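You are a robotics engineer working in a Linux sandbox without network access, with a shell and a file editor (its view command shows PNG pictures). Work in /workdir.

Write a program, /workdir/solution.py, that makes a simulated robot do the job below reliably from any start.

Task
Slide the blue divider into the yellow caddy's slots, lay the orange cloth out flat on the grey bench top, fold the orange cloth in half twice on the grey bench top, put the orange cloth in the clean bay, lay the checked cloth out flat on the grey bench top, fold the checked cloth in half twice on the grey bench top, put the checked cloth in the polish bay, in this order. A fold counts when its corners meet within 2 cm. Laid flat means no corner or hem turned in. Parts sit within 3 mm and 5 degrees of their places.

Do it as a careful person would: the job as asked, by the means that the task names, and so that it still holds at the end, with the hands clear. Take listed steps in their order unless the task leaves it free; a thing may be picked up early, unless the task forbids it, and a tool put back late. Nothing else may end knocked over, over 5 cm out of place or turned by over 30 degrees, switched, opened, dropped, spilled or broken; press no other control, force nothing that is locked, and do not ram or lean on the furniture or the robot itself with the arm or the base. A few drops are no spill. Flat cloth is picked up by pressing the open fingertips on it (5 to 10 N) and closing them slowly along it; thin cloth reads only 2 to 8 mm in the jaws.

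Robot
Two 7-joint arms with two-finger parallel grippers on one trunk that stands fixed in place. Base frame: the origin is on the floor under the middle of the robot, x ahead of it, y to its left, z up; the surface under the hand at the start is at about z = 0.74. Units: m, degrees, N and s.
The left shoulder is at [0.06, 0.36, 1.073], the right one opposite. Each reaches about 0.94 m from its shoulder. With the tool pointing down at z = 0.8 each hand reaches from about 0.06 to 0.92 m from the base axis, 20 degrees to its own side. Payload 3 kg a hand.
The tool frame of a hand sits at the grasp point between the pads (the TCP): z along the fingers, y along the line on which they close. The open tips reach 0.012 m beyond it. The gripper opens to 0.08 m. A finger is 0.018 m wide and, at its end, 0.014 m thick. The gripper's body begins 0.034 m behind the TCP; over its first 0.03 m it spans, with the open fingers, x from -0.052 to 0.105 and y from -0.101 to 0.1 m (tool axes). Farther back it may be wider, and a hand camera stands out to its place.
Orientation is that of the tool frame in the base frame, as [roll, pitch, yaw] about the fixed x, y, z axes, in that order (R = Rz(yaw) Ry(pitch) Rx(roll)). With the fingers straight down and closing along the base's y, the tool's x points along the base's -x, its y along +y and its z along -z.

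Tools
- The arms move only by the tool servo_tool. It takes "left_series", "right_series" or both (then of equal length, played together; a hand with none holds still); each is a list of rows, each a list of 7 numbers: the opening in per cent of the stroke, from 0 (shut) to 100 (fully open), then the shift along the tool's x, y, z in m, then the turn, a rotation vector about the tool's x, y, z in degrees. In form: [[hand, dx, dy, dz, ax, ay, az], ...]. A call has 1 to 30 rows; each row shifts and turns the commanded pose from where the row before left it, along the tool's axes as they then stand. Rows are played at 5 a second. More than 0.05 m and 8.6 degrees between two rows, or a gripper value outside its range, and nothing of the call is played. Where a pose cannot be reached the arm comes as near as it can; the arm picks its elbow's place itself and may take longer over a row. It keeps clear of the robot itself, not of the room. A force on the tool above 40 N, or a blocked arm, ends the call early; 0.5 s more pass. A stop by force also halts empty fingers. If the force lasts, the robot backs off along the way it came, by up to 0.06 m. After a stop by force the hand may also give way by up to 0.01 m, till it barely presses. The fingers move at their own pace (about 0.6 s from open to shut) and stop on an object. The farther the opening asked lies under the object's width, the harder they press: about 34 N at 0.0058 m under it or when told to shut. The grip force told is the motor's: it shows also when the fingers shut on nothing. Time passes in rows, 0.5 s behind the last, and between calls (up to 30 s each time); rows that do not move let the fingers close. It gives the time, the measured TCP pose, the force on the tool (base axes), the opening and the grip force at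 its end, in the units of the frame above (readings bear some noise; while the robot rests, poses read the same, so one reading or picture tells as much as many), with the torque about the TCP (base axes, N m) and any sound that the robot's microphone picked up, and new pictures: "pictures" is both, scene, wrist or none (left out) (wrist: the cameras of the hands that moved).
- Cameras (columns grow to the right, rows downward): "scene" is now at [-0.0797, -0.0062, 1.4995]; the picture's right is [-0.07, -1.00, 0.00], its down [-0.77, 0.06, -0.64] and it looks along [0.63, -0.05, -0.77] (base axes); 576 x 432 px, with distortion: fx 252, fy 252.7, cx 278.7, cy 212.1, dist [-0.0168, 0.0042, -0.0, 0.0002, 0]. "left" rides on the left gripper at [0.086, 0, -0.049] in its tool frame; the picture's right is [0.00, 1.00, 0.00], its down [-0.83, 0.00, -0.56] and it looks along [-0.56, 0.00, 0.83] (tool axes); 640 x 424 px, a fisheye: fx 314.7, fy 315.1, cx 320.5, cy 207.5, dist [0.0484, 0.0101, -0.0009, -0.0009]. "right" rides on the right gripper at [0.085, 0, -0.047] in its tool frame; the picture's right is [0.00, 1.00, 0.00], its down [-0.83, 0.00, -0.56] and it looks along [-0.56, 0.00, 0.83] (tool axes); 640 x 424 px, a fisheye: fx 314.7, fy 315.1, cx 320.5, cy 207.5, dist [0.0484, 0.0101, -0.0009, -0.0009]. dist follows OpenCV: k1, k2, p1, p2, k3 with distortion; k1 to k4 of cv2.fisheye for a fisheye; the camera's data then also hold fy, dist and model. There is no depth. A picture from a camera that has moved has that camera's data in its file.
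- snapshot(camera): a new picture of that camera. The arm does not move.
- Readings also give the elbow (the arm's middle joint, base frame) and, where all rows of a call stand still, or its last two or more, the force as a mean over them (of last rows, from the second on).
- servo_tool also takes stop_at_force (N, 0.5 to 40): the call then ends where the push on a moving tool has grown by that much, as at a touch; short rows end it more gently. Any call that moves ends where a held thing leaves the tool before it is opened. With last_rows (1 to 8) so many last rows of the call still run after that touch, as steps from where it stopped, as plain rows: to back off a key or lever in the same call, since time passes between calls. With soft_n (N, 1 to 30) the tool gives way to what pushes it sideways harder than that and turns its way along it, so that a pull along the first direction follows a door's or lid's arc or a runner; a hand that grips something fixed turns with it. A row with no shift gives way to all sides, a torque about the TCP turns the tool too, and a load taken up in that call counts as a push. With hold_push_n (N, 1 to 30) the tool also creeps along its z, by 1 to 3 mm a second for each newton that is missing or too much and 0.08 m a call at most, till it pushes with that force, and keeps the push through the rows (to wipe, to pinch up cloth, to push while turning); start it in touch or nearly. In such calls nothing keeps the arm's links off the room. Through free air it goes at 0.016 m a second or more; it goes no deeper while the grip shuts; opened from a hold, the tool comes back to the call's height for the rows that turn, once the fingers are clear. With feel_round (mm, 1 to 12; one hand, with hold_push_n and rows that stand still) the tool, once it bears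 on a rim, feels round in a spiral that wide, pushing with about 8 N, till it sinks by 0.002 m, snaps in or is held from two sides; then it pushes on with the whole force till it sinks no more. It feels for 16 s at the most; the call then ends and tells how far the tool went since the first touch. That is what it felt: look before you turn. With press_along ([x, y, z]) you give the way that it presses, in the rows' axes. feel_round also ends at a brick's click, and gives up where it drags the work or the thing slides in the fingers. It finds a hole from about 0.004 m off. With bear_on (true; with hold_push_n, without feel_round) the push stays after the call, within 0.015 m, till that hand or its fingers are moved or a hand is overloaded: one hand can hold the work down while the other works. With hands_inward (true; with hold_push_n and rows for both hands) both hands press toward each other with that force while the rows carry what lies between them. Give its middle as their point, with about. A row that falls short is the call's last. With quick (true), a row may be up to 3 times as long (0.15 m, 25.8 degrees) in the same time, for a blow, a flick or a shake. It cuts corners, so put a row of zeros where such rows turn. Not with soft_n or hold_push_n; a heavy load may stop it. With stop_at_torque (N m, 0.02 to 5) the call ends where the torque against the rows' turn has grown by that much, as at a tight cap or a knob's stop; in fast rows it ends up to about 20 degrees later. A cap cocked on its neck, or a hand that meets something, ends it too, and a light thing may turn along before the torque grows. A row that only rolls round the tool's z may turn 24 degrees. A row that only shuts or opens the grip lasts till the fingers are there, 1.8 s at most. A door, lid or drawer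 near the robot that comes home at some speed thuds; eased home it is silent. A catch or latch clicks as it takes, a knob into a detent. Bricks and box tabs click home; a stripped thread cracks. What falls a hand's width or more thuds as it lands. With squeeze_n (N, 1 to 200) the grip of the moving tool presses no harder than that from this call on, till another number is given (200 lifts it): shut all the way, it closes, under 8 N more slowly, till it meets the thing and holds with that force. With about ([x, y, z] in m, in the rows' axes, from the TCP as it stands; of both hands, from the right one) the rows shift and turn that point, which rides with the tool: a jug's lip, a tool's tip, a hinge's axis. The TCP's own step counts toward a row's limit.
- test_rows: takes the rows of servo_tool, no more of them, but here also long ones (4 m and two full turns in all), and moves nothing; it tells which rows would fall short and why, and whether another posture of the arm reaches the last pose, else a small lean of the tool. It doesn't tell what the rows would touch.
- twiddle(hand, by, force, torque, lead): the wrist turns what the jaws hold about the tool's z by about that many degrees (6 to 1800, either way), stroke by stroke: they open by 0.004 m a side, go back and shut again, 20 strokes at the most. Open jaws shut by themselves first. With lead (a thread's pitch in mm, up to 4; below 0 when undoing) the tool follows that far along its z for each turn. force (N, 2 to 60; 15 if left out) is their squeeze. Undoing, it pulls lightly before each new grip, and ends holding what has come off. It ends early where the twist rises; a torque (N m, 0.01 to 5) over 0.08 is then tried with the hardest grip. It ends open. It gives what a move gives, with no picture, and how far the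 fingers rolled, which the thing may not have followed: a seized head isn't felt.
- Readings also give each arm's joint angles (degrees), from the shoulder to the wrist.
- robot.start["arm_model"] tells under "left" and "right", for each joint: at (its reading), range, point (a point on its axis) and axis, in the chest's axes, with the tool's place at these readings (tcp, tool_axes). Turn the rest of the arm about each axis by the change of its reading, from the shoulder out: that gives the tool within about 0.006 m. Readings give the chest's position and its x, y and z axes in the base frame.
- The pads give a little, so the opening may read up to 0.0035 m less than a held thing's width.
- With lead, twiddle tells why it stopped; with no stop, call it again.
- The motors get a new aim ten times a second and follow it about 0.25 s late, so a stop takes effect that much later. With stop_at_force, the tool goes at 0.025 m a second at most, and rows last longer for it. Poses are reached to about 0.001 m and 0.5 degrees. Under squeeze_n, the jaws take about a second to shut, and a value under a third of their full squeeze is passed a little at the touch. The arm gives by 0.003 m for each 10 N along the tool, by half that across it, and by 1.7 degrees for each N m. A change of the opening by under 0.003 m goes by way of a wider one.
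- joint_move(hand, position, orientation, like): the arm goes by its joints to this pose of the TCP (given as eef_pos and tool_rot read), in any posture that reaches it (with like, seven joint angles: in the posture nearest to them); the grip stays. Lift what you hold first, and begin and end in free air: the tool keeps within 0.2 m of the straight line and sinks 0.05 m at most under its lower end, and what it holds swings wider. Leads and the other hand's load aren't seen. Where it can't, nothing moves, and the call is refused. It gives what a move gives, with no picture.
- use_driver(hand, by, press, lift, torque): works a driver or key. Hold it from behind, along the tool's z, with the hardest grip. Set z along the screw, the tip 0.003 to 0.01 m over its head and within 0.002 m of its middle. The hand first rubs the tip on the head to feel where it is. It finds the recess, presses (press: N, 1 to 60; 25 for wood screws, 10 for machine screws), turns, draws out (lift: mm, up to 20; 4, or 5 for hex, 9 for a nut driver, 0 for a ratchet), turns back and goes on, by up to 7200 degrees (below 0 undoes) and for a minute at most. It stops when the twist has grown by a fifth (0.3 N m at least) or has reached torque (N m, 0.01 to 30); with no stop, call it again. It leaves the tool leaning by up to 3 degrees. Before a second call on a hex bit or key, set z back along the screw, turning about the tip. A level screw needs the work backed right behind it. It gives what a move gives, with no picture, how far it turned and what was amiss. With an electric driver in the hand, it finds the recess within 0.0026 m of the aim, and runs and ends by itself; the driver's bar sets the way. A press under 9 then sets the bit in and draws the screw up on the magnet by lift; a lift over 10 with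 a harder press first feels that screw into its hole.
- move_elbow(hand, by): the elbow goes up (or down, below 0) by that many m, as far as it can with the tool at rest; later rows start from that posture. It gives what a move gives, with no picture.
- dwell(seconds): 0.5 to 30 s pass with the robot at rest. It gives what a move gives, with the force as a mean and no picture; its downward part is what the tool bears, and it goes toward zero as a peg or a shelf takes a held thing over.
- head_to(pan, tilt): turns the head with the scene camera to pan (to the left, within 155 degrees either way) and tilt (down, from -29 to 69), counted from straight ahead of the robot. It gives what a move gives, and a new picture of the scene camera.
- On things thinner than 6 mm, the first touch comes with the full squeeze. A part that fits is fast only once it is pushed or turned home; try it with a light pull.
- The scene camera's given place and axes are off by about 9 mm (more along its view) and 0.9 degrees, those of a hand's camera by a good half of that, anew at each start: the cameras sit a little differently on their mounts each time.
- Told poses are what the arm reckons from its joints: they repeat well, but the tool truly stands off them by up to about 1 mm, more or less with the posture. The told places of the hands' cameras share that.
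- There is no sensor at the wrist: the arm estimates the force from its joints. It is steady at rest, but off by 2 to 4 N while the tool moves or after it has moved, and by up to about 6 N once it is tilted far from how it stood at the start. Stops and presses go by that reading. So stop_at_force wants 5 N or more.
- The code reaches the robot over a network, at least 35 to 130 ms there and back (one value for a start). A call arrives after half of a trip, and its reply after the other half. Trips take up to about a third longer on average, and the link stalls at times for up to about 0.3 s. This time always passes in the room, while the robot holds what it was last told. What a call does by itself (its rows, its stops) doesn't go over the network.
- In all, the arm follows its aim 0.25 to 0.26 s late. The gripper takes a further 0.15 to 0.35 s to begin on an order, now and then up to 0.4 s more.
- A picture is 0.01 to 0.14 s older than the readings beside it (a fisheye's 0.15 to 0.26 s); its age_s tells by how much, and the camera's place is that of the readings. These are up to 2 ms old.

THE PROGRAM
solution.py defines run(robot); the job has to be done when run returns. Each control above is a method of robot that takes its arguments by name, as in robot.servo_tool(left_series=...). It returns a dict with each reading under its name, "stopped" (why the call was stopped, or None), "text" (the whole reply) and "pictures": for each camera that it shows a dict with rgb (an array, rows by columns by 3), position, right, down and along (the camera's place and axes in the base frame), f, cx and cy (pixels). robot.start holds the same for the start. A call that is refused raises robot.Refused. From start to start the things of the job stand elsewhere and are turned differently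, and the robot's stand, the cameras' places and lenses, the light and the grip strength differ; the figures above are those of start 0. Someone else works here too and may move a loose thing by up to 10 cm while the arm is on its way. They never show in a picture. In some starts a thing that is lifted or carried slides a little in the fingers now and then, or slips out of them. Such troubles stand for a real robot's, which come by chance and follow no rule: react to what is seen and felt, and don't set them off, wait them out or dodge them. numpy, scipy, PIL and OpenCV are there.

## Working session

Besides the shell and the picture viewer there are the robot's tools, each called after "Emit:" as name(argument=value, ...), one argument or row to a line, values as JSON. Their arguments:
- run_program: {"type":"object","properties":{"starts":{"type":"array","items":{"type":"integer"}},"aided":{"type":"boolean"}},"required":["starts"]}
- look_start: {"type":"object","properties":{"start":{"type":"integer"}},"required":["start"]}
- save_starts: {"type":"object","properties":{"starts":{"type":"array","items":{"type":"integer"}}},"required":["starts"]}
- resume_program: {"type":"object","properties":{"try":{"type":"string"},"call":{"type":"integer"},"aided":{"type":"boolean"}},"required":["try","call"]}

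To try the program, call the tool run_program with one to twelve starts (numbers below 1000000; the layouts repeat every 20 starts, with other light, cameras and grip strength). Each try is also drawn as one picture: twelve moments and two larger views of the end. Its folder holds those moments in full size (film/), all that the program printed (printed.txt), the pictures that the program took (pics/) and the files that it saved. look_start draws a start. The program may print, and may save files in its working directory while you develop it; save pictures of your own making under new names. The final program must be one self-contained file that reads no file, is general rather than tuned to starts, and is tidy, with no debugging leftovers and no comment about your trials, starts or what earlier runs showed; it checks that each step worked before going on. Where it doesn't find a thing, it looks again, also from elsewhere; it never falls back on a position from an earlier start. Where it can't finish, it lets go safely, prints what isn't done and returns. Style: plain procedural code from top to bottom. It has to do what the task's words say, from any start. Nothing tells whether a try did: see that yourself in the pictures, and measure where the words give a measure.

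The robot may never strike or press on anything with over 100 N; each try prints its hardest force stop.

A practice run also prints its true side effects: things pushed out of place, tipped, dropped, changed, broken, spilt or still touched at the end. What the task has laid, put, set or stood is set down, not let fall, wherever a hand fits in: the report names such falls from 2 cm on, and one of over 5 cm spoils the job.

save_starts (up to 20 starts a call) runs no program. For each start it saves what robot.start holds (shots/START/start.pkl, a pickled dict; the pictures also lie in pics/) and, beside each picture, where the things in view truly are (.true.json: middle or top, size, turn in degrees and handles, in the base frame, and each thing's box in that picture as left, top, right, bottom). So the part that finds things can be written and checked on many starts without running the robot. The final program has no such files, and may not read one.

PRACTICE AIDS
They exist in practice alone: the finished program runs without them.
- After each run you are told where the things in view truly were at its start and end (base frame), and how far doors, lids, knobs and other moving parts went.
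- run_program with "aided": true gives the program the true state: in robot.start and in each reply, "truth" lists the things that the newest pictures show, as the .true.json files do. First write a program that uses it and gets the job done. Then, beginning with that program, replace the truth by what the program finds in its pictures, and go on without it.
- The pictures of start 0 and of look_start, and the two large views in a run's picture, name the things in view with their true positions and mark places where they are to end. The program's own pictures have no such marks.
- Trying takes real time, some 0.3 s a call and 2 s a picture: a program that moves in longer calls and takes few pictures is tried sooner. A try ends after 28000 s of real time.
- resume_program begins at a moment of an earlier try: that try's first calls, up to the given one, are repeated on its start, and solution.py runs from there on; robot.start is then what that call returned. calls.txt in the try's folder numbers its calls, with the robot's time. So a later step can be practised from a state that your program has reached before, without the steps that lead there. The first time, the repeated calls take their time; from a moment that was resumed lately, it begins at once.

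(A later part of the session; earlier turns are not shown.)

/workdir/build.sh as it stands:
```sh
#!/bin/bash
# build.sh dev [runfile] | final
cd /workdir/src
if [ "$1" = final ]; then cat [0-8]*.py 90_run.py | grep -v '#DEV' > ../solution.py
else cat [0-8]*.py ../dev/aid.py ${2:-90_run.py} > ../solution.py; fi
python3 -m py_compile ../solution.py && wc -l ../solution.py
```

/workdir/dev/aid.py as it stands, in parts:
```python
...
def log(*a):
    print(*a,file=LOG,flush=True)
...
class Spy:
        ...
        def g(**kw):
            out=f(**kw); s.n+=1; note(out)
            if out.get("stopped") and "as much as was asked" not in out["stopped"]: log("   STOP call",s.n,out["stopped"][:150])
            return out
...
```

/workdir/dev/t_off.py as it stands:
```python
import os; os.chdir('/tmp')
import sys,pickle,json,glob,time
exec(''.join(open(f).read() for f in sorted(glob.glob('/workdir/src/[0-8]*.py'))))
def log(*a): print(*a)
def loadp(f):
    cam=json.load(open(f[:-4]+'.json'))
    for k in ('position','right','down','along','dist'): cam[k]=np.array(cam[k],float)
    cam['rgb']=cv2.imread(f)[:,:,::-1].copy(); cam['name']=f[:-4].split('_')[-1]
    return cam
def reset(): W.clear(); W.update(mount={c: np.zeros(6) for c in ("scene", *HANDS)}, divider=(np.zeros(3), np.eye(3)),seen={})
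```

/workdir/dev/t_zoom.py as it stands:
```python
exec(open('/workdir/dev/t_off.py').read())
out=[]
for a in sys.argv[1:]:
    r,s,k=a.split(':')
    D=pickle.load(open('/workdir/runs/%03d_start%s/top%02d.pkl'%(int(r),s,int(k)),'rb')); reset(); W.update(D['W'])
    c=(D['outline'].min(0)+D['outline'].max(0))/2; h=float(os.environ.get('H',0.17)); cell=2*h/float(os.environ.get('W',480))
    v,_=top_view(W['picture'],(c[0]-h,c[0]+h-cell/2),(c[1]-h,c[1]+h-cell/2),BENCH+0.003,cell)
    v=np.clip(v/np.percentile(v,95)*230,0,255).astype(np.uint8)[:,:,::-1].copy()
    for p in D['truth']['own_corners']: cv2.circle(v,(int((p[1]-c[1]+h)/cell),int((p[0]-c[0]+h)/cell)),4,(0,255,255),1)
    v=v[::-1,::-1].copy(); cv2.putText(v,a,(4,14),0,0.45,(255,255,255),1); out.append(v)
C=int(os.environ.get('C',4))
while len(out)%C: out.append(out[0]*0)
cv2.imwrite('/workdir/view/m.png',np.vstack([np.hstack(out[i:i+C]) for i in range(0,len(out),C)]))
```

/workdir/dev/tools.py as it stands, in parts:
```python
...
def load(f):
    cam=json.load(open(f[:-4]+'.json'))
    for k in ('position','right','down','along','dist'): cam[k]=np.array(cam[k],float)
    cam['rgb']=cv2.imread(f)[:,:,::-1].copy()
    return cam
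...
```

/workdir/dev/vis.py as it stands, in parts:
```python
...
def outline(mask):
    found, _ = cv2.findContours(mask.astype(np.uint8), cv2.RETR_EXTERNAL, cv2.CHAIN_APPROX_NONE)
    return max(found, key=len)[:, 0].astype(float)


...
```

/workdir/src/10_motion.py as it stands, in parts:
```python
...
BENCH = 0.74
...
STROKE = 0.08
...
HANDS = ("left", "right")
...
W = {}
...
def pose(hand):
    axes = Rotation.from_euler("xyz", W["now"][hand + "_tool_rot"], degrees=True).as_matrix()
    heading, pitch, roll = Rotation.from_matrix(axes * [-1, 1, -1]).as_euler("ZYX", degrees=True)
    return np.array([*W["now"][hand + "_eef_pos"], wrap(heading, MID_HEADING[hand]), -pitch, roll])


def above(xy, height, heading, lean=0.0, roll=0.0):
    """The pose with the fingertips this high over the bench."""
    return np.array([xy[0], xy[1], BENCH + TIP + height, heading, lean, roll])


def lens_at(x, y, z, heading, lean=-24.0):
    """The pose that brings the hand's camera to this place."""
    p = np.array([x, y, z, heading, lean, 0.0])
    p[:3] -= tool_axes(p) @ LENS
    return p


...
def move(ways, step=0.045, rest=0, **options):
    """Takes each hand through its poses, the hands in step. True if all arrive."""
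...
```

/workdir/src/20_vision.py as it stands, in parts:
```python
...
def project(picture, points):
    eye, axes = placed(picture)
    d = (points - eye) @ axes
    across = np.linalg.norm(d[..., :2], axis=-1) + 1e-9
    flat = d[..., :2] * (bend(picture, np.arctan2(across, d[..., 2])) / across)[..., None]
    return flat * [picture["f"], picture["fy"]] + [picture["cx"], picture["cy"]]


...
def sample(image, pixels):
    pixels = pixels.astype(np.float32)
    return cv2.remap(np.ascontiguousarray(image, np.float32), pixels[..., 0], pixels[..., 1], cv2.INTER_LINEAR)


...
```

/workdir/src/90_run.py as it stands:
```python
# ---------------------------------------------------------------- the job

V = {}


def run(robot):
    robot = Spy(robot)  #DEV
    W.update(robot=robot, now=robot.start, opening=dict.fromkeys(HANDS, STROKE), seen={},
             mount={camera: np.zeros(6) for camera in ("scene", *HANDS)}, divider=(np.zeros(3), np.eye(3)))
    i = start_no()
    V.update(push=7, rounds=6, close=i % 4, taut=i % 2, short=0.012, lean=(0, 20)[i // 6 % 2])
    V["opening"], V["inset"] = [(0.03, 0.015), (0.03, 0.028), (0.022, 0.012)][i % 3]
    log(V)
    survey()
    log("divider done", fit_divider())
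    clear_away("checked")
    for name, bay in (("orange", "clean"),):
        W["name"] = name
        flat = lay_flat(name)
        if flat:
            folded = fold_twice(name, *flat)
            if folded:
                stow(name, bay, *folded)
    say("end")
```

View /workdir/view/m.png

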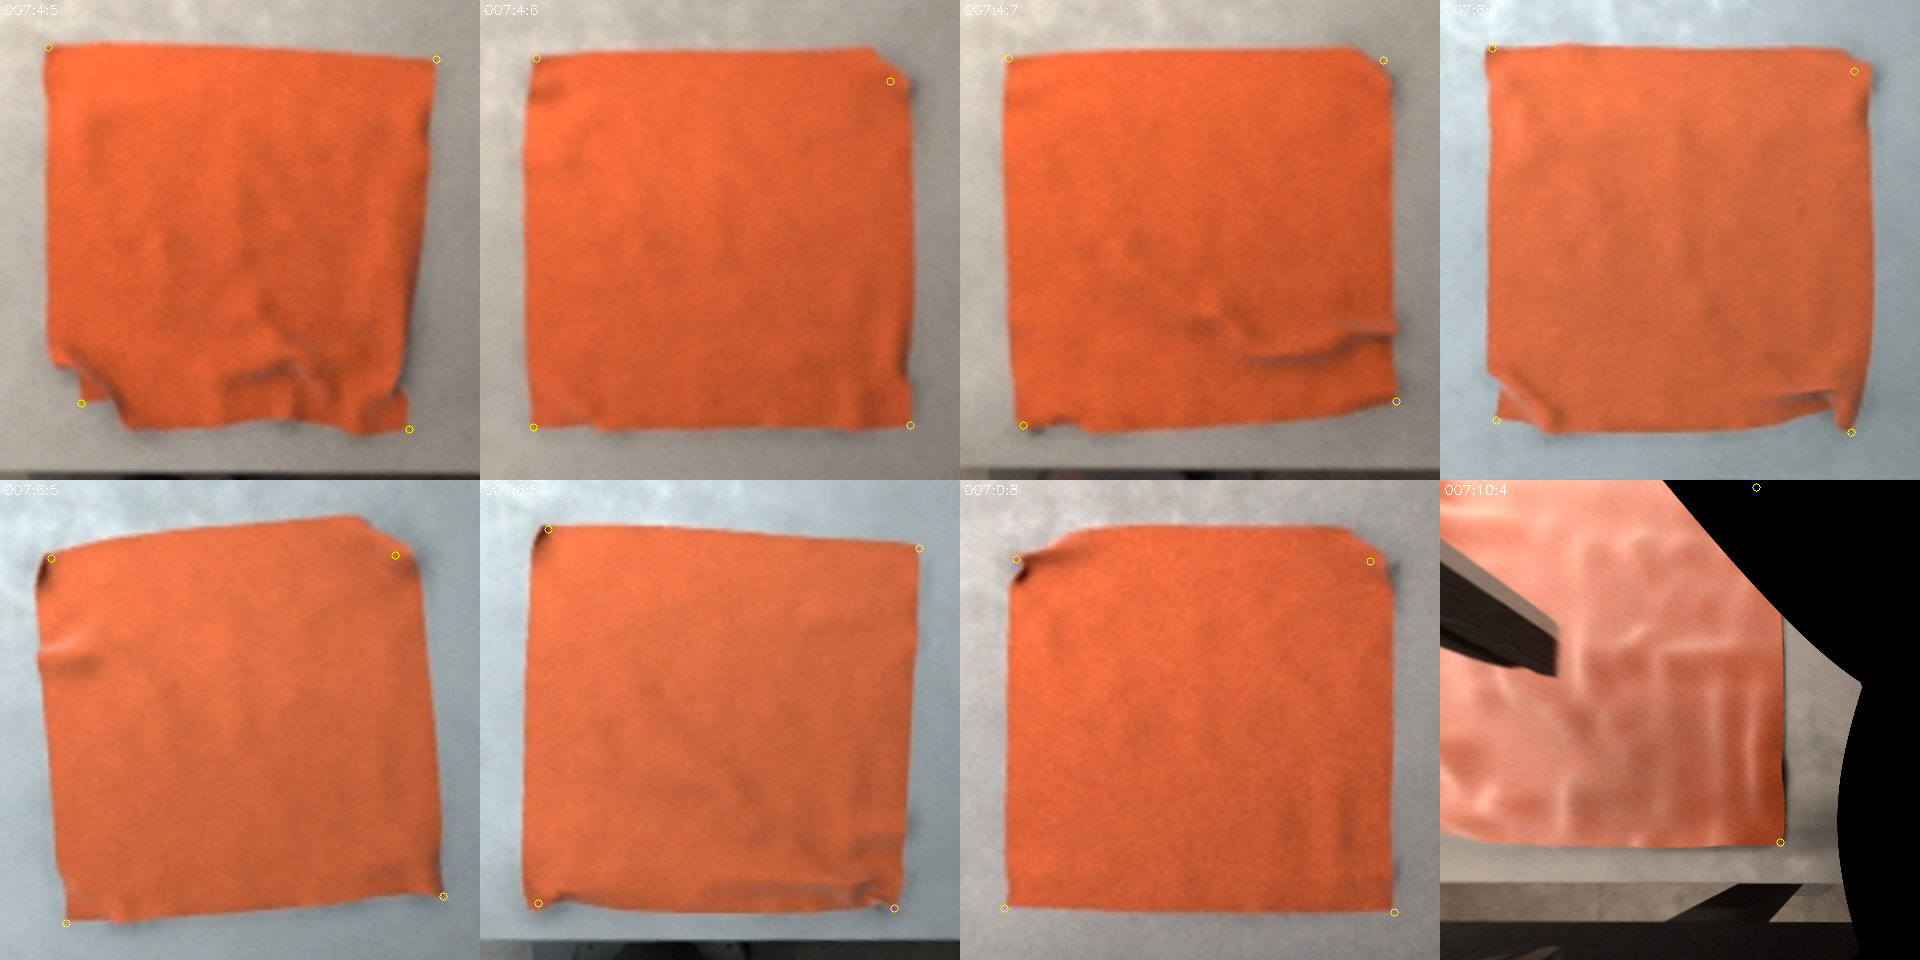

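```bash
cd /workdir && python3 - <<'E'
from PIL import Image,ImageDraw
import glob,re,os
ims=[]
for k in (4,6,2):
    L=open(f'runs/007_start{k}/log.txt').read().split('divider done')[1].split('\n'); v='first'
    for l in L:
        if l.startswith('VARIANT'): v=l[8:62].replace("'",'')
        if l.startswith('pinch') and '| L' in l:
            n=int(re.search(r'#(\d+)',l).group(1)); f=f'runs/007_start{k}/pics/{n+1:03d}_right.png'
            if os.path.exists(f):
                im=Image.open(f).crop((130,150,510,424)).point(lambda x:min(255,x*1.4)); ImageDraw.Draw(im).text((3,3),f'{k} {v}',fill='yellow'); ims.append(im)
c=Image.new('RGB',(380*5,274*((len(ims)+4)//5)))
for i,im in enumerate(ims): c.paste(im,(380*(i%5),274*(i//5)))
c.save('view/m.png')
E
```

```text
(no output)
```

View /workdir/view/m.png

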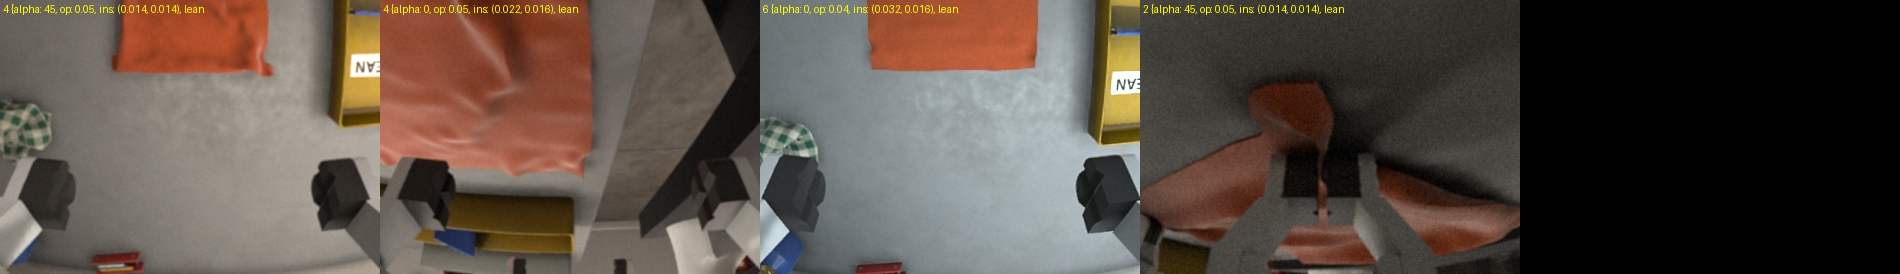

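```bash
cd /workdir && python3 - <<'E'
from PIL import Image,ImageDraw
import glob,re,os,json
ims=[]
for k in (4,6,2):
    L=open(f'runs/007_start{k}/log.txt').read().split('divider done')[1].split('\n'); v='first'; vs=[]
    for l in L:
        if l.startswith('VARIANT'): v=l[8:62].replace("'",'')
        if l.startswith('FOLD'): break
        if l.startswith('pinch') and '| L' in l and ' w0.0' not in l: vs.append(v)
    fs=[f for f in sorted(glob.glob(f'runs/007_start{k}/pics/*_right.png')) if json.load(open(f[:-4]+'.json'))['position'][2]<0.82]
    print(k,len(vs),len(fs))
    for v,f in zip(vs,fs):
        im=Image.open(f).crop((130,150,510,424)).point(lambda x:min(255,x*1.6)); ImageDraw.Draw(im).text((3,3),f'{k} {v}',fill='yellow'); ims.append(im)
c=Image.new('RGB',(380*5,274*((len(ims)+4)//5)))
for i,im in enumerate(ims): c.paste(im,(380*(i%5),274*(i//5)))
c.save('view/m.png')
E
```

```text
4 5 5
6 6 6
2 5 5
```

View /workdir/view/m.png

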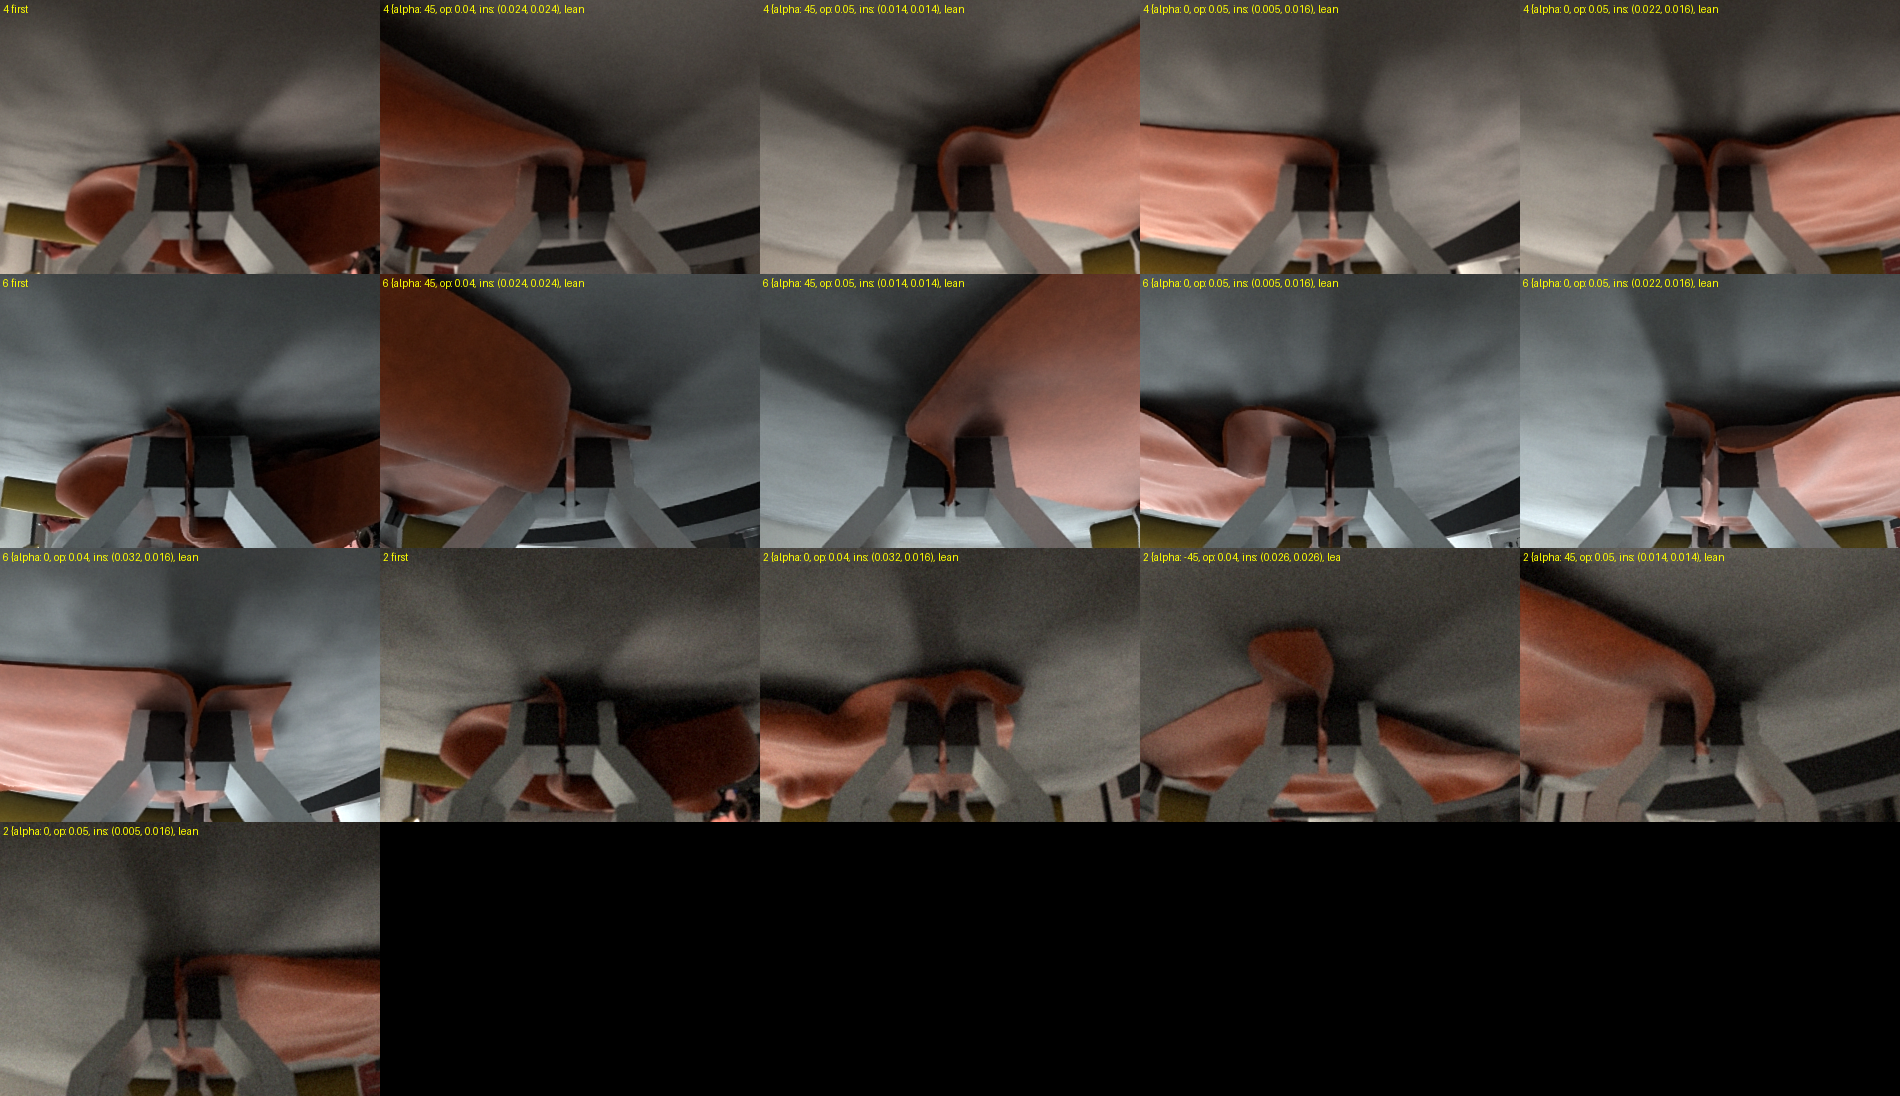

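```bash
cd /workdir && cat > dev/x8.py <<'E'
V={}
import pickle
def run(robot):
    robot=Spy(robot)
    W.update(robot=robot, now=robot.start, opening=dict.fromkeys(HANDS, STROKE), seen={})
    D=[]
    def rec(tag):
        n=W["now"]; D.append((tag,{h:(pose(h),n[h+"_joint angles"],n[h+"_elbow"]) for h in HANDS},n["clock"]))
        pickle.dump(D,open("joints.pkl","wb"))
    def slow(tag,l,r,parts=4):
        a={h:pose(h) for h in HANDS}; g={"left":l,"right":r}
        for k in range(parts):
            move({h:a[h]+(g[h]-a[h])*(k+1)/parts for h in HANDS}); rec(tag)
        log(tag,np.round(pose("right"),3),W["now"]["right_joint angles"],W["now"]["right_elbow"],"L",np.round(pose("left"),3),W["now"]["left_joint angles"],W["now"]["left_elbow"])
    rec("start")
    log(robot.test_rows(right_series=[[100,0.1,0.05,0,0,0,-80],[100,0.0,0.0,0.1,10,0,0]]))
    def both(x,h,ln=0,rl=0): return above([x,-0.075],h,-90,ln,rl),above([x,-0.315],h,90,ln,-rl)
    slow("turn",*both(0.55,0.25),6)
    slow("down",*both(0.55,0.08))
    slow("near",*both(0.38,0.08))
    slow("up",*both(0.38,0.30))
    slow("far",*both(0.70,0.08),6)
    slow("up",*both(0.68,0.30))
    slow("near",*both(0.38,0.08),6)
    slow("mid",*both(0.55,0.12))
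    slow("lean",*both(0.55,0.12,15))
    slow("unlean",*both(0.55,0.12))
    slow("roll",*both(0.55,0.12,0,15))
    slow("unroll",*both(0.55,0.12))
    q=W["now"]["right_joint angles"]; n=W["now"]
    for d in (25,-10):
        like=list(np.array(q)+[d,0,-d*1.3,0,0,0,0])
        try:
            W["now"]=robot.joint_move(hand="right",position=n["right_eef_pos"],orientation=n["right_tool_rot"],like=like); log(like,W["now"]["text"][-1500:])
        except robot.Refused as e: log("refused",e)
        rec("jm")
        slow("still",pose("left"),pose("right"),2)
        slow("near",*both(0.40,0.30))
        slow("far",*both(0.68,0.08))
        slow("mid",*both(0.55,0.12))
    W["now"]=robot.move_elbow(hand="right",by=-0.05); log(W["now"]["text"][-600:]); rec("elbow")
    slow("look",above([0.45,0.25],0.25,-45),lens_at(0.5,-0.2,1.25,0),6)
E
./build.sh dev ../dev/x8.py; python3 - <<'E'
import json,glob
for s in range(20):
    tr={t['name']:t for t in json.load(open(glob.glob('/workdir/shots/%d/pics/*scene*.true.json'%s)[0]))['things']}
    print(s,tr['yellow wiper caddy']['centre'][:2],end='; ')
E
```

```text
1021 ../solution.py
0 [0.475, 0.25]; 1 [0.575, 0.25]; 2 [0.575, 0.25]; 3 [0.575, 0.25]; 4 [0.525, 0.2]; 5 [0.525, 0.25]; 6 [0.525, 0.25]; 7 [0.525, 0.2]; 8 [0.525, 0.2]; 9 [0.525, 0.2]; 10 [0.475, 0.15]; 11 [0.575, 0.25]; 12 [0.525, 0.2]; 13 [0.575, 0.25]; 14 [0.475, 0.25]; 15 [0.575, 0.2]; 16 [0.525, 0.2]; 17 [0.525, 0.2]; 18 [0.525, 0.25]; 19 [0.575, 0.25]; 
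```

Emit:
run_program(
  starts=[10],
  aided=true,
)

```text
start 10: the program ran to its end; ended at 109 s after 92 calls; force stops 0; side effects: none; picture: runs/008_start10/film.png
truly, at the start (base frame, m): blue divider middle [0.489, 0.349, 0.78], turned -58.0 degrees; orange cloth middle [0.412, -0.371, 0.758], its own corners [[0.389, -0.389, 0.741], [0.35, -0.306, 0.741], [0.438, -0.283, 0.741], [0.485, -0.451, 0.741]], 30% lying open; grey bench top top [0.645, 0.195, 0.74], turned 90.0 degrees; clean bay top [0.57, 0.15, 0.744], turned -180.0 degrees; checked cloth middle [0.638, -0.355, 0.757], its own corners [[0.694, -0.403, 0.744], [0.683, -0.292, 0.743], [0.63, -0.243, 0.744], [0.603, -0.416, 0.745]], 27% lying open; polish bay top [0.38, 0.15, 0.744], turned -180.0 degrees; yellow wiper caddy middle [0.475, 0.15, 0.767], turned -180.0 degrees; divider rest middle [0.489, 0.349, 0.751], turned -58.0 degrees
truly, at the end (base frame, m): blue divider middle [0.489, 0.349, 0.78], turned -58.0 degrees; orange cloth middle [0.412, -0.371, 0.758], its own corners [[0.389, -0.389, 0.741], [0.35, -0.306, 0.741], [0.438, -0.283, 0.741], [0.485, -0.451, 0.741]], 30% lying open; grey bench top top [0.645, 0.195, 0.74], turned 90.0 degrees; clean bay top [0.57, 0.15, 0.744], turned -180.0 degrees; checked cloth middle [0.638, -0.355, 0.757], its own corners [[0.694, -0.403, 0.744], [0.683, -0.292, 0.743], [0.63, -0.243, 0.744], [0.603, -0.416, 0.745]], 27% lying open; polish bay top [0.38, 0.15, 0.744], turned -180.0 degrees; yellow wiper caddy middle [0.475, 0.15, 0.767], turned -180.0 degrees; divider rest middle [0.489, 0.349, 0.751], turned -58.0 degrees
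```

```bash
cd /workdir && cut -c1-420 runs/008_start10/log.txt | grep -v "^left_\|^right_\|^chest\|^head\|^clock"
```

```text
{'stopped': None, 'text': 'every row is in reach', 'every row is in reach': '', 'truth': [{'name': 'blue divider', 'centre': [0.489, 0.349, 0.78], 'size': [0.004, 0.19, 0.068], 'yaw': -58.0, 'tilt': 0, 'foot_top_z': [0.746, 0.814]}, {'name': 'orange cloth', 'centre': [0.412, -0.371, 0.758], 'corners': [[0.37, -0.421, 0.761], [0.485, -0.451, 0.741], [0.5, -0.315, 0.741], [0.35, -0.306, 0.741]], 'top_z': 0.792, 'own_co
turn [ 0.551 -0.315  1.002 90.    -0.2   -0.1  ] [8.9, -4.4, -3.6, 134.7, -0.6, 49.6, -84.2] [0.118, -0.356, 1.3941] L [ 5.500e-01 -7.600e-02  1.002e+00 -9.000e+01  2.000e-01  2.000e-01] [29.7, 22.5, 13.5, 98.9, -5.9, 59.0, -44.8] [0.2201, 0.246, 1.3339]
down [ 0.55  -0.315  0.832 90.4   -0.1    0.1  ] [8.1, 16.3, -2.6, 138.8, 1.5, 25.0, -86.1] [0.2269, -0.3401, 1.3529] L [ 5.50e-01 -7.50e-02  8.33e-01 -8.98e+01  2.00e-01  1.00e-01] [31.1, 37.1, 11.4, 102.8, -10.4, 40.9, -41.7] [0.2698, 0.214, 1.276]
near [ 0.381 -0.315  0.832 90.4   -0.1   -0.2  ] [9.4, -3.0, -1.6, 169.5, -1.0, 13.3, -81.6] [0.1251, -0.3521, 1.393] L [ 3.80e-01 -7.40e-02  8.32e-01 -9.02e+01 -0.00e+00  0.00e+00] [40.0, 22.4, 12.9, 129.3, -10.1, 29.2, -29.5] [0.197, 0.2208, 1.335]
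up [ 0.38  -0.315  1.052 89.8   -0.     0.   ] [9.8, -40.5, -1.9, 158.6, -1.3, 61.9, -80.8] [-0.0801, -0.3871, 1.367] L [ 3.790e-01 -7.500e-02  1.053e+00 -9.020e+01 -0.000e+00  1.000e-01] [36.4, -0.3, 17.3, 121.7, 0.1, 58.5, -36.5] [0.1069, 0.2953, 1.389]
far [ 0.7   -0.315  0.832 89.9   -0.     0.   ] [7.0, 34.8, -3.1, 106.2, 2.9, 39.0, -87.7] [0.3069, -0.334, 1.285] L [ 7.00e-01 -7.60e-02  8.32e-01 -9.00e+01 -0.00e+00  0.00e+00] [28.9, 59.6, 8.8, 61.3, -8.8, 59.7, -52.1] [0.329, 0.1971, 1.1631]
up [ 0.68  -0.315  1.052 90.2    0.1    0.   ] [6.6, 13.5, -2.7, 103.6, 0.8, 62.9, -86.6] [0.213, -0.3459, 1.361] L [ 6.800e-01 -7.500e-02  1.052e+00 -9.000e+01 -0.000e+00  0.000e+00] [28.9, 43.7, 10.8, 56.9, -7.5, 80.0, -52.0] [0.2948, 0.213, 1.2448]
near [ 0.38  -0.315  0.832 90.1    0.1    0.1  ] [8.5, -3.0, -0.4, 169.5, 0.2, 13.6, -82.3] [0.1251, -0.351, 1.393] L [ 3.80e-01 -7.50e-02  8.32e-01 -9.03e+01 -0.00e+00  1.00e-01] [39.9, 22.5, 12.9, 129.2, -10.2, 29.2, -29.4] [0.1979, 0.2209, 1.3338]
mid [ 0.55  -0.315  0.873 90.1   -0.     0.   ] [6.6, 10.5, -1.3, 139.0, 0.5, 30.6, -85.3] [0.1979, -0.3459, 1.3689] L [ 5.50e-01 -7.60e-02  8.73e-01 -9.00e+01 -0.00e+00  0.00e+00] [31.2, 33.2, 11.4, 102.6, -8.8, 45.1, -42.9] [0.2569, 0.221, 1.293]
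lean [ 0.55  -0.315  0.872 90.2   15.     0.1  ] [-2.2, 11.1, 5.1, 138.2, 26.4, 32.9, -109.9] [0.202, -0.358, 1.3672] L [ 5.50e-01 -7.50e-02  8.72e-01 -9.02e+01  1.52e+01  0.00e+00] [22.1, 31.2, 18.8, 111.3, 4.8, 29.6, -56.5] [0.263, 0.2481, 1.3029]
unlean [ 0.55  -0.315  0.872 89.6   -0.2    0.2  ] [6.4, 10.6, -1.2, 138.9, 0.2, 30.7, -84.5] [0.1982, -0.346, 1.368] L [ 5.51e-01 -7.50e-02  8.72e-01 -9.01e+01 -0.00e+00 -1.00e-01] [32.5, 33.0, 10.0, 102.7, -7.5, 44.9, -43.9] [0.255, 0.219, 1.294]
roll [  0.551  -0.315   0.872  89.8    -0.2   -14.9  ] [8.6, 9.0, -3.9, 148.3, -6.4, 7.9, -78.8] [0.1902, -0.3461, 1.372] L [ 5.50e-01 -7.50e-02  8.72e-01 -8.99e+01  2.00e-01  1.49e+01] [41.0, 29.5, 1.3, 111.6, -21.8, 29.3, -29.6] [0.231, 0.2089, 1.307]
unroll [ 0.55  -0.316  0.872 90.1   -0.    -0.3  ] [5.6, 10.5, -0.4, 139.2, 0.1, 30.0, -84.9] [0.198, -0.3472, 1.3689] L [ 5.50e-01 -7.50e-02  8.72e-01 -9.00e+01  1.00e-01  2.00e-01] [32.2, 32.9, 10.3, 103.2, -8.0, 44.4, -43.4] [0.2549, 0.2201, 1.2941]
[np.float64(30.6), np.float64(10.5), np.float64(-32.9), np.float64(139.2), np.float64(0.1), np.float64(30.0), np.float64(-84.9)] clock: 60.9
still [ 0.551 -0.316  0.872 90.1   -0.    -0.2  ] [28.5, 11.5, -22.5, 139.0, 8.6, 30.4, -91.0] [0.1959, -0.3221, 1.3671] L [ 5.50e-01 -7.50e-02  8.72e-01 -9.00e+01  1.00e-01  2.00e-01] [32.3, 32.8, 10.2, 103.3, -8.1, 44.3, -43.4] [0.2549, 0.2201, 1.2941]
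near [ 0.4   -0.316  1.053 90.     0.1    0.3  ] [26.2, -37.7, -17.9, 155.1, -12.1, 62.2, -72.4] [-0.0472, -0.441, 1.3707] L [ 4.000e-01 -7.500e-02  1.053e+00 -9.000e+01  1.000e-01 -3.000e-01] [34.9, 1.9, 17.1, 119.1, -0.3, 59.2, -37.8] [0.119, 0.289, 1.3861]
far [ 0.68  -0.314  0.831 90.1    0.1    0.   ] [22.0, 33.7, -18.3, 110.8, 16.5, 38.0, -96.7] [0.293, -0.2941, 1.2928] L [ 6.80e-01 -7.40e-02  8.32e-01 -9.00e+01 -1.00e-01 -1.00e-01] [29.9, 55.1, 7.6, 69.5, -7.7, 56.0, -51.5] [0.3201, 0.198, 1.187]
mid [ 0.549 -0.315  0.872 90.1    0.2   -0.   ] [29.7, 11.3, -23.6, 139.1, 9.2, 30.8, -91.5] [0.1951, -0.321, 1.3679] L [ 5.51e-01 -7.40e-02  8.70e-01 -9.01e+01 -0.00e+00  0.00e+00] [32.3, 33.1, 10.2, 102.8, -7.8, 44.7, -43.7] [0.2559, 0.219, 1.2929]
[np.float64(-4.4), np.float64(10.5), np.float64(12.6), np.float64(139.2), np.float64(0.1), np.float64(30.0), np.float64(-84.9)] clock: 81.2
still [ 0.55  -0.316  0.872 90.2    0.1   -0.4  ] [-4.9, 10.6, 9.7, 139.3, -3.4, 29.8, -82.6] [0.1989, -0.3581, 1.3691] L [ 5.51e-01 -7.40e-02  8.72e-01 -9.01e+01  1.00e-01 -1.00e-01] [32.1, 33.1, 10.3, 102.7, -7.7, 44.9, -43.8] [0.2559, 0.22, 1.2929]
near [ 0.399 -0.314  1.052 90.1    0.3    0.   ] [-1.1, -36.6, 8.3, 155.8, 6.0, 60.7, -87.5] [-0.0631, -0.346, 1.375] L [ 3.990e-01 -7.500e-02  1.052e+00 -9.010e+01  1.000e-01 -1.000e-01] [35.0, 1.8, 17.1, 119.3, -0.4, 58.9, -37.8] [0.1189, 0.2889, 1.3859]
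far [ 0.68  -0.316  0.831 89.7   -0.3    0.3  ] [-2.1, 32.4, 6.4, 110.8, -6.1, 37.4, -81.5] [0.2989, -0.3599, 1.2961] L [ 6.81e-01 -7.40e-02  8.31e-01 -9.01e+01 -0.00e+00  0.00e+00] [29.8, 55.1, 7.6, 69.5, -7.6, 55.8, -51.6] [0.32, 0.1981, 1.1868]
mid [ 0.551 -0.315  0.873 90.2   -0.2    0.   ] [-4.0, 10.7, 8.9, 138.9, -3.7, 30.6, -82.2] [0.199, -0.357, 1.3679] L [ 5.49e-01 -7.60e-02  8.74e-01 -9.01e+01 -0.00e+00  2.00e-01] [32.6, 32.7, 10.1, 103.0, -8.0, 44.8, -43.4] [0.254, 0.2189, 1.2949]
.07]
look [  0.558  -0.2     1.17    0.    -24.      0.3  ] [-44.0, 20.6, 70.3, 90.1, -8.1, 104.2, 28.3] [0.2129, -0.3991, 1.359] L [  0.449   0.251   1.003 -44.9    -0.     -0.   ] [16.4, -19.5, -0.7, 150.4, -0.3, 49.1, -29.0] [0.0331, 0.3689, 1.3981]
```

```bash
cd /workdir
python3 - <<'E'
import glob,pickle,collections
c=collections.Counter()
for f in sorted(glob.glob('runs/*/top*.pkl')):
    D=pickle.load(open(f,'rb'))
    if D['outline'] is not None and D['truth']: c[(f[5:8],D['name'],round(D['truth']['lies_open']*5)/5)]+=1
print(sorted(c.items()))
E
cat > dev/t_grid.py <<'E'
exec(open('/workdir/dev/t_off.py').read())
fs=sorted(glob.glob('/workdir/runs/%s_*/top*.pkl'%sys.argv[1])); name=sys.argv[2]; lo,hi=float(sys.argv[3]),float(sys.argv[4]); out=[]; seen=set()
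for f in fs:
    D=pickle.load(open(f,'rb'))
    if D['name']!=name or D['outline'] is None or not D['truth'] or not lo<=D['truth']['lies_open']<=hi: continue
    key=(D['truth']['lies_open'],round(D['truth']['top_z'],2),tuple(np.round(np.array(D['truth']['own_corners'])[0]-D['truth']['own_corners'][2],2)))
    if key in seen: continue
    seen.add(key); out.append('%d:%s:%d'%(int(f.split('/')[3][:3]),f.split('start')[1].split('/')[0],int(f[-6:-4])))
n=int(os.environ.get('N',24)); print(' '.join(out[::max(1,len(out)//n)][:n]))
E
W=320 C=6 H=0.19 python3 dev/t_zoom.py $(python3 dev/t_grid.py 006 orange 0.35 0.85)
```

```text
[(('006', 'checked', 0.2), 24), (('006', 'orange', 0.2), 1), (('006', 'orange', 0.4), 63), (('006', 'orange', 0.6), 16), (('006', 'orange', 0.8), 3), (('006', 'orange', 1.0), 1), (('007', 'checked', 0.2), 24), (('007', 'orange', 0.2), 3), (('007', 'orange', 0.4), 13), (('007', 'orange', 0.6), 4), (('007', 'orange', 0.8), 20), (('007', 'orange', 1.0), 11)]
```

View /workdir/view/m.png

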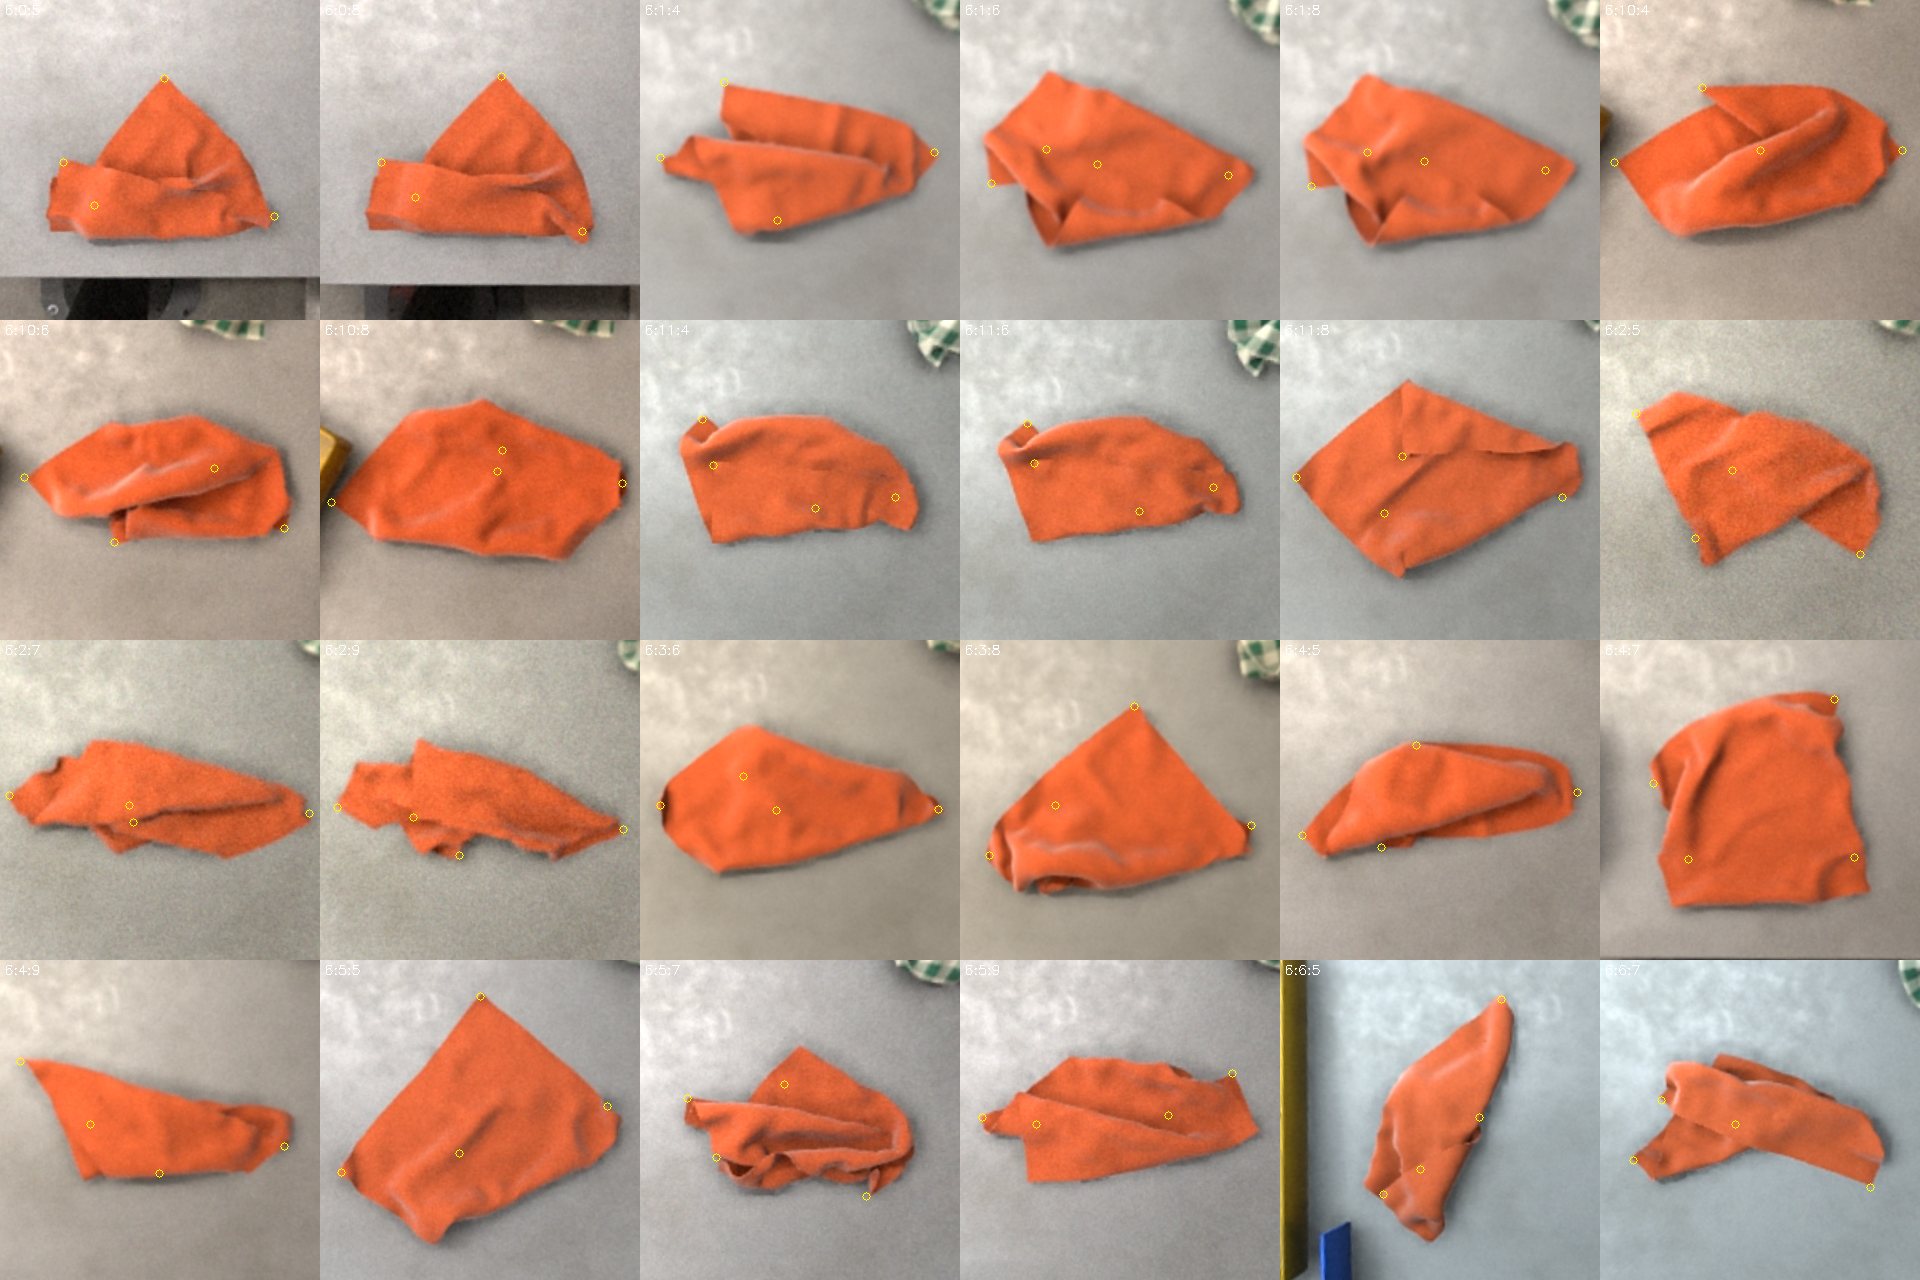

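```bash
cd /workdir && cat > dev/t_tips.py <<'E'
exec(open('/workdir/dev/t_off.py').read())
np.set_printoptions(suppress=True,linewidth=200,precision=2)
def feats(outline,picture):
    n=len(outline); 
    sign=np.sign(cv2.contourArea(outline.astype(np.float32),True))
    a,b=np.roll(outline,6,0)-outline,np.roll(outline,-6,0)-outline
    turn=sign*(b[:,0]*a[:,1]-b[:,1]*a[:,0]); ang=np.degrees(np.arctan2(turn,(a*b).sum(1)))%360
    out=[]
    grey=picture['rgb'].astype(np.float32)
    for i in range(n):
        if ang[i]<140 and ang[i]==ang[(i+np.arange(-5,6))%n].min():
            f=[];dirs=[];mids=[]
            for s in (-1,1):
                P=outline[(i+s*np.arange(2,11))%n]; m=P.mean(0); d=np.linalg.svd(P-m)[2]; u=d[0]*np.sign(d[0]@(P[-1]-P[0])); nrm=s*sign*np.array([u[1],-u[0]])
                rms=np.std((P-m)@d[1]); dirs.append(u); mids.append(m)
                L=outline[(i+s*np.arange(2,min(60,n//2)))%n]; run=np.argmax(np.append(np.abs((L-m)@d[1])>0.004+0.06*np.abs((L-m)@u),True))*4
                offs=np.array([0.003,0.005,0.008,0.016,0.022]); Q=P[:,None]+offs[:,None]*nrm
                g=sample(grey,project(picture,np.dstack([Q,np.full(Q.shape[:2],BENCH)])))[...,2].mean(0)
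                f+=[rms*1000,run,g[:2].mean()/g[3:].mean()]
            t=np.linalg.lstsq(np.column_stack([dirs[0],-dirs[1]]),mids[1]-mids[0],rcond=None)[0]; X=mids[0]+t[0]*dirs[0]
            out.append((outline[i],[np.degrees(np.arccos(dirs[0]@dirs[1])),1000*np.linalg.norm(outline-X,axis=1).min(),max(f[0],f[3]),min(f[1],f[4]),min(f[2],f[5]),max(f[2],f[5])]))
    return out
R=[];seen=set()
for f in sorted(glob.glob('/workdir/runs/*/top*.pkl')):
    D=pickle.load(open(f,'rb'))
    if D['name']!='orange' or D['outline'] is None or not D['truth'] or D['truth']['lies_open']>0.9: continue
    c=np.array(D['truth']['own_corners']); key=tuple(np.round(c[0]-c[2],2))+tuple(np.round(c[1]-c[3],2))
    if key in seen: continue
    seen.add(key); reset(); W.update(D['W'])
    for p,x in feats(D['outline'],W['picture']): R.append([1000*np.linalg.norm(c[:,:2]-p,axis=1).min(),*x])
R=np.array(R); np.save('/tmp/tips.npy',R); print(len(seen),len(R))
for nm,m in (('true',R[:,0]<10),('near',(R[:,0]>=10)&(R[:,0]<30)),('false',R[:,0]>=30)):
    print(nm,m.sum(),'angle gap rms run halo_min halo_max'); print(np.percentile(R[m,1:],[10,25,50,75,90],axis=0))
from scipy.optimize import minimize
X=np.column_stack([np.ones(len(R)),np.maximum(R[:,1]-90,0)/10,np.maximum(90-R[:,1],0)/10,np.minimum(R[:,2],8),np.minimum(R[:,3],4),np.minimum(R[:,4],120)/40,(1-R[:,5])*10]); y=R[:,0]<20
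for cols in ([0,1,2,3,4,5,6],[0,1,2,3,4],[0,1,6],[0,1]):
    w=minimize(lambda w:np.log1p(np.exp(-(2*y-1)*(X[:,cols]@w))).sum()+0.1*w@w,np.zeros(len(cols))); p=1/(1+np.exp(-X[:,cols]@w.x))
    print(cols,w.x,round(w.fun),[(t,int((p>t).sum()),round(y[p>t].mean(),2)) for t in (.3,.5,.7,.85) if (p>t).any()])
E
OMP_NUM_THREADS=1 python3 dev/t_tips.py
```

```text
99 430
true 180 angle gap rms run halo_min halo_max
[[ 70.29   1.58   0.29  36.     0.63   0.74]
 [ 84.87   2.13   0.43  40.     0.71   0.79]
 [ 90.24   3.06   0.76  48.     0.77   0.83]
 [100.6    4.71   1.38 112.     0.81   0.86]
 [117.78   8.28   2.32 197.2    0.85   0.9 ]]
near 76 angle gap rms run halo_min halo_max
[[ 55.84   1.03   0.41  36.     0.61   0.73]
 [ 73.57   2.01   0.64  40.     0.63   0.77]
 [ 93.28   4.06   1.1   48.     0.68   0.8 ]
 [115.68   7.91   1.47  65.     0.77   0.83]
 [131.03  12.66   1.71  98.     0.8    0.86]]
false 174 angle gap rms run halo_min halo_max
[[ 82.07   1.29   0.35  36.     0.58   0.73]
 [ 92.54   1.72   0.44  40.     0.62   0.76]
 [105.93   2.79   0.65  52.     0.7    0.8 ]
 [122.11   4.05   1.2   76.     0.77   0.83]
 [139.52   6.06   2.07 132.     0.8    0.86]]
[0, 1, 2, 3, 4, 5, 6] [ 2.28 -0.53  0.51 -0.19  0.97  0.04 -0.73] 246 [(0.3, 339, np.float64(0.6)), (0.5, 239, np.float64(0.71)), (0.7, 118, np.float64(0.87)), (0.85, 24, np.float64(0.96))]
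[0, 1, 2, 3, 4] [ 0.95 -0.58  0.53 -0.31  0.79] 262 [(0.3, 355, np.float64(0.58)), (0.5, 259, np.float64(0.66)), (0.7, 73, np.float64(0.77)), (0.85, 16, np.float64(0.94))]
[0, 1, 6] [ 2.19 -0.33 -0.59] 268 [(0.3, 372, np.float64(0.56)), (0.5, 251, np.float64(0.65)), (0.7, 80, np.float64(0.82)), (0.85, 1, np.float64(1.0))]
[0, 1] [ 0.56 -0.34] 280 [(0.3, 386, np.float64(0.55)), (0.5, 286, np.float64(0.62))]
```

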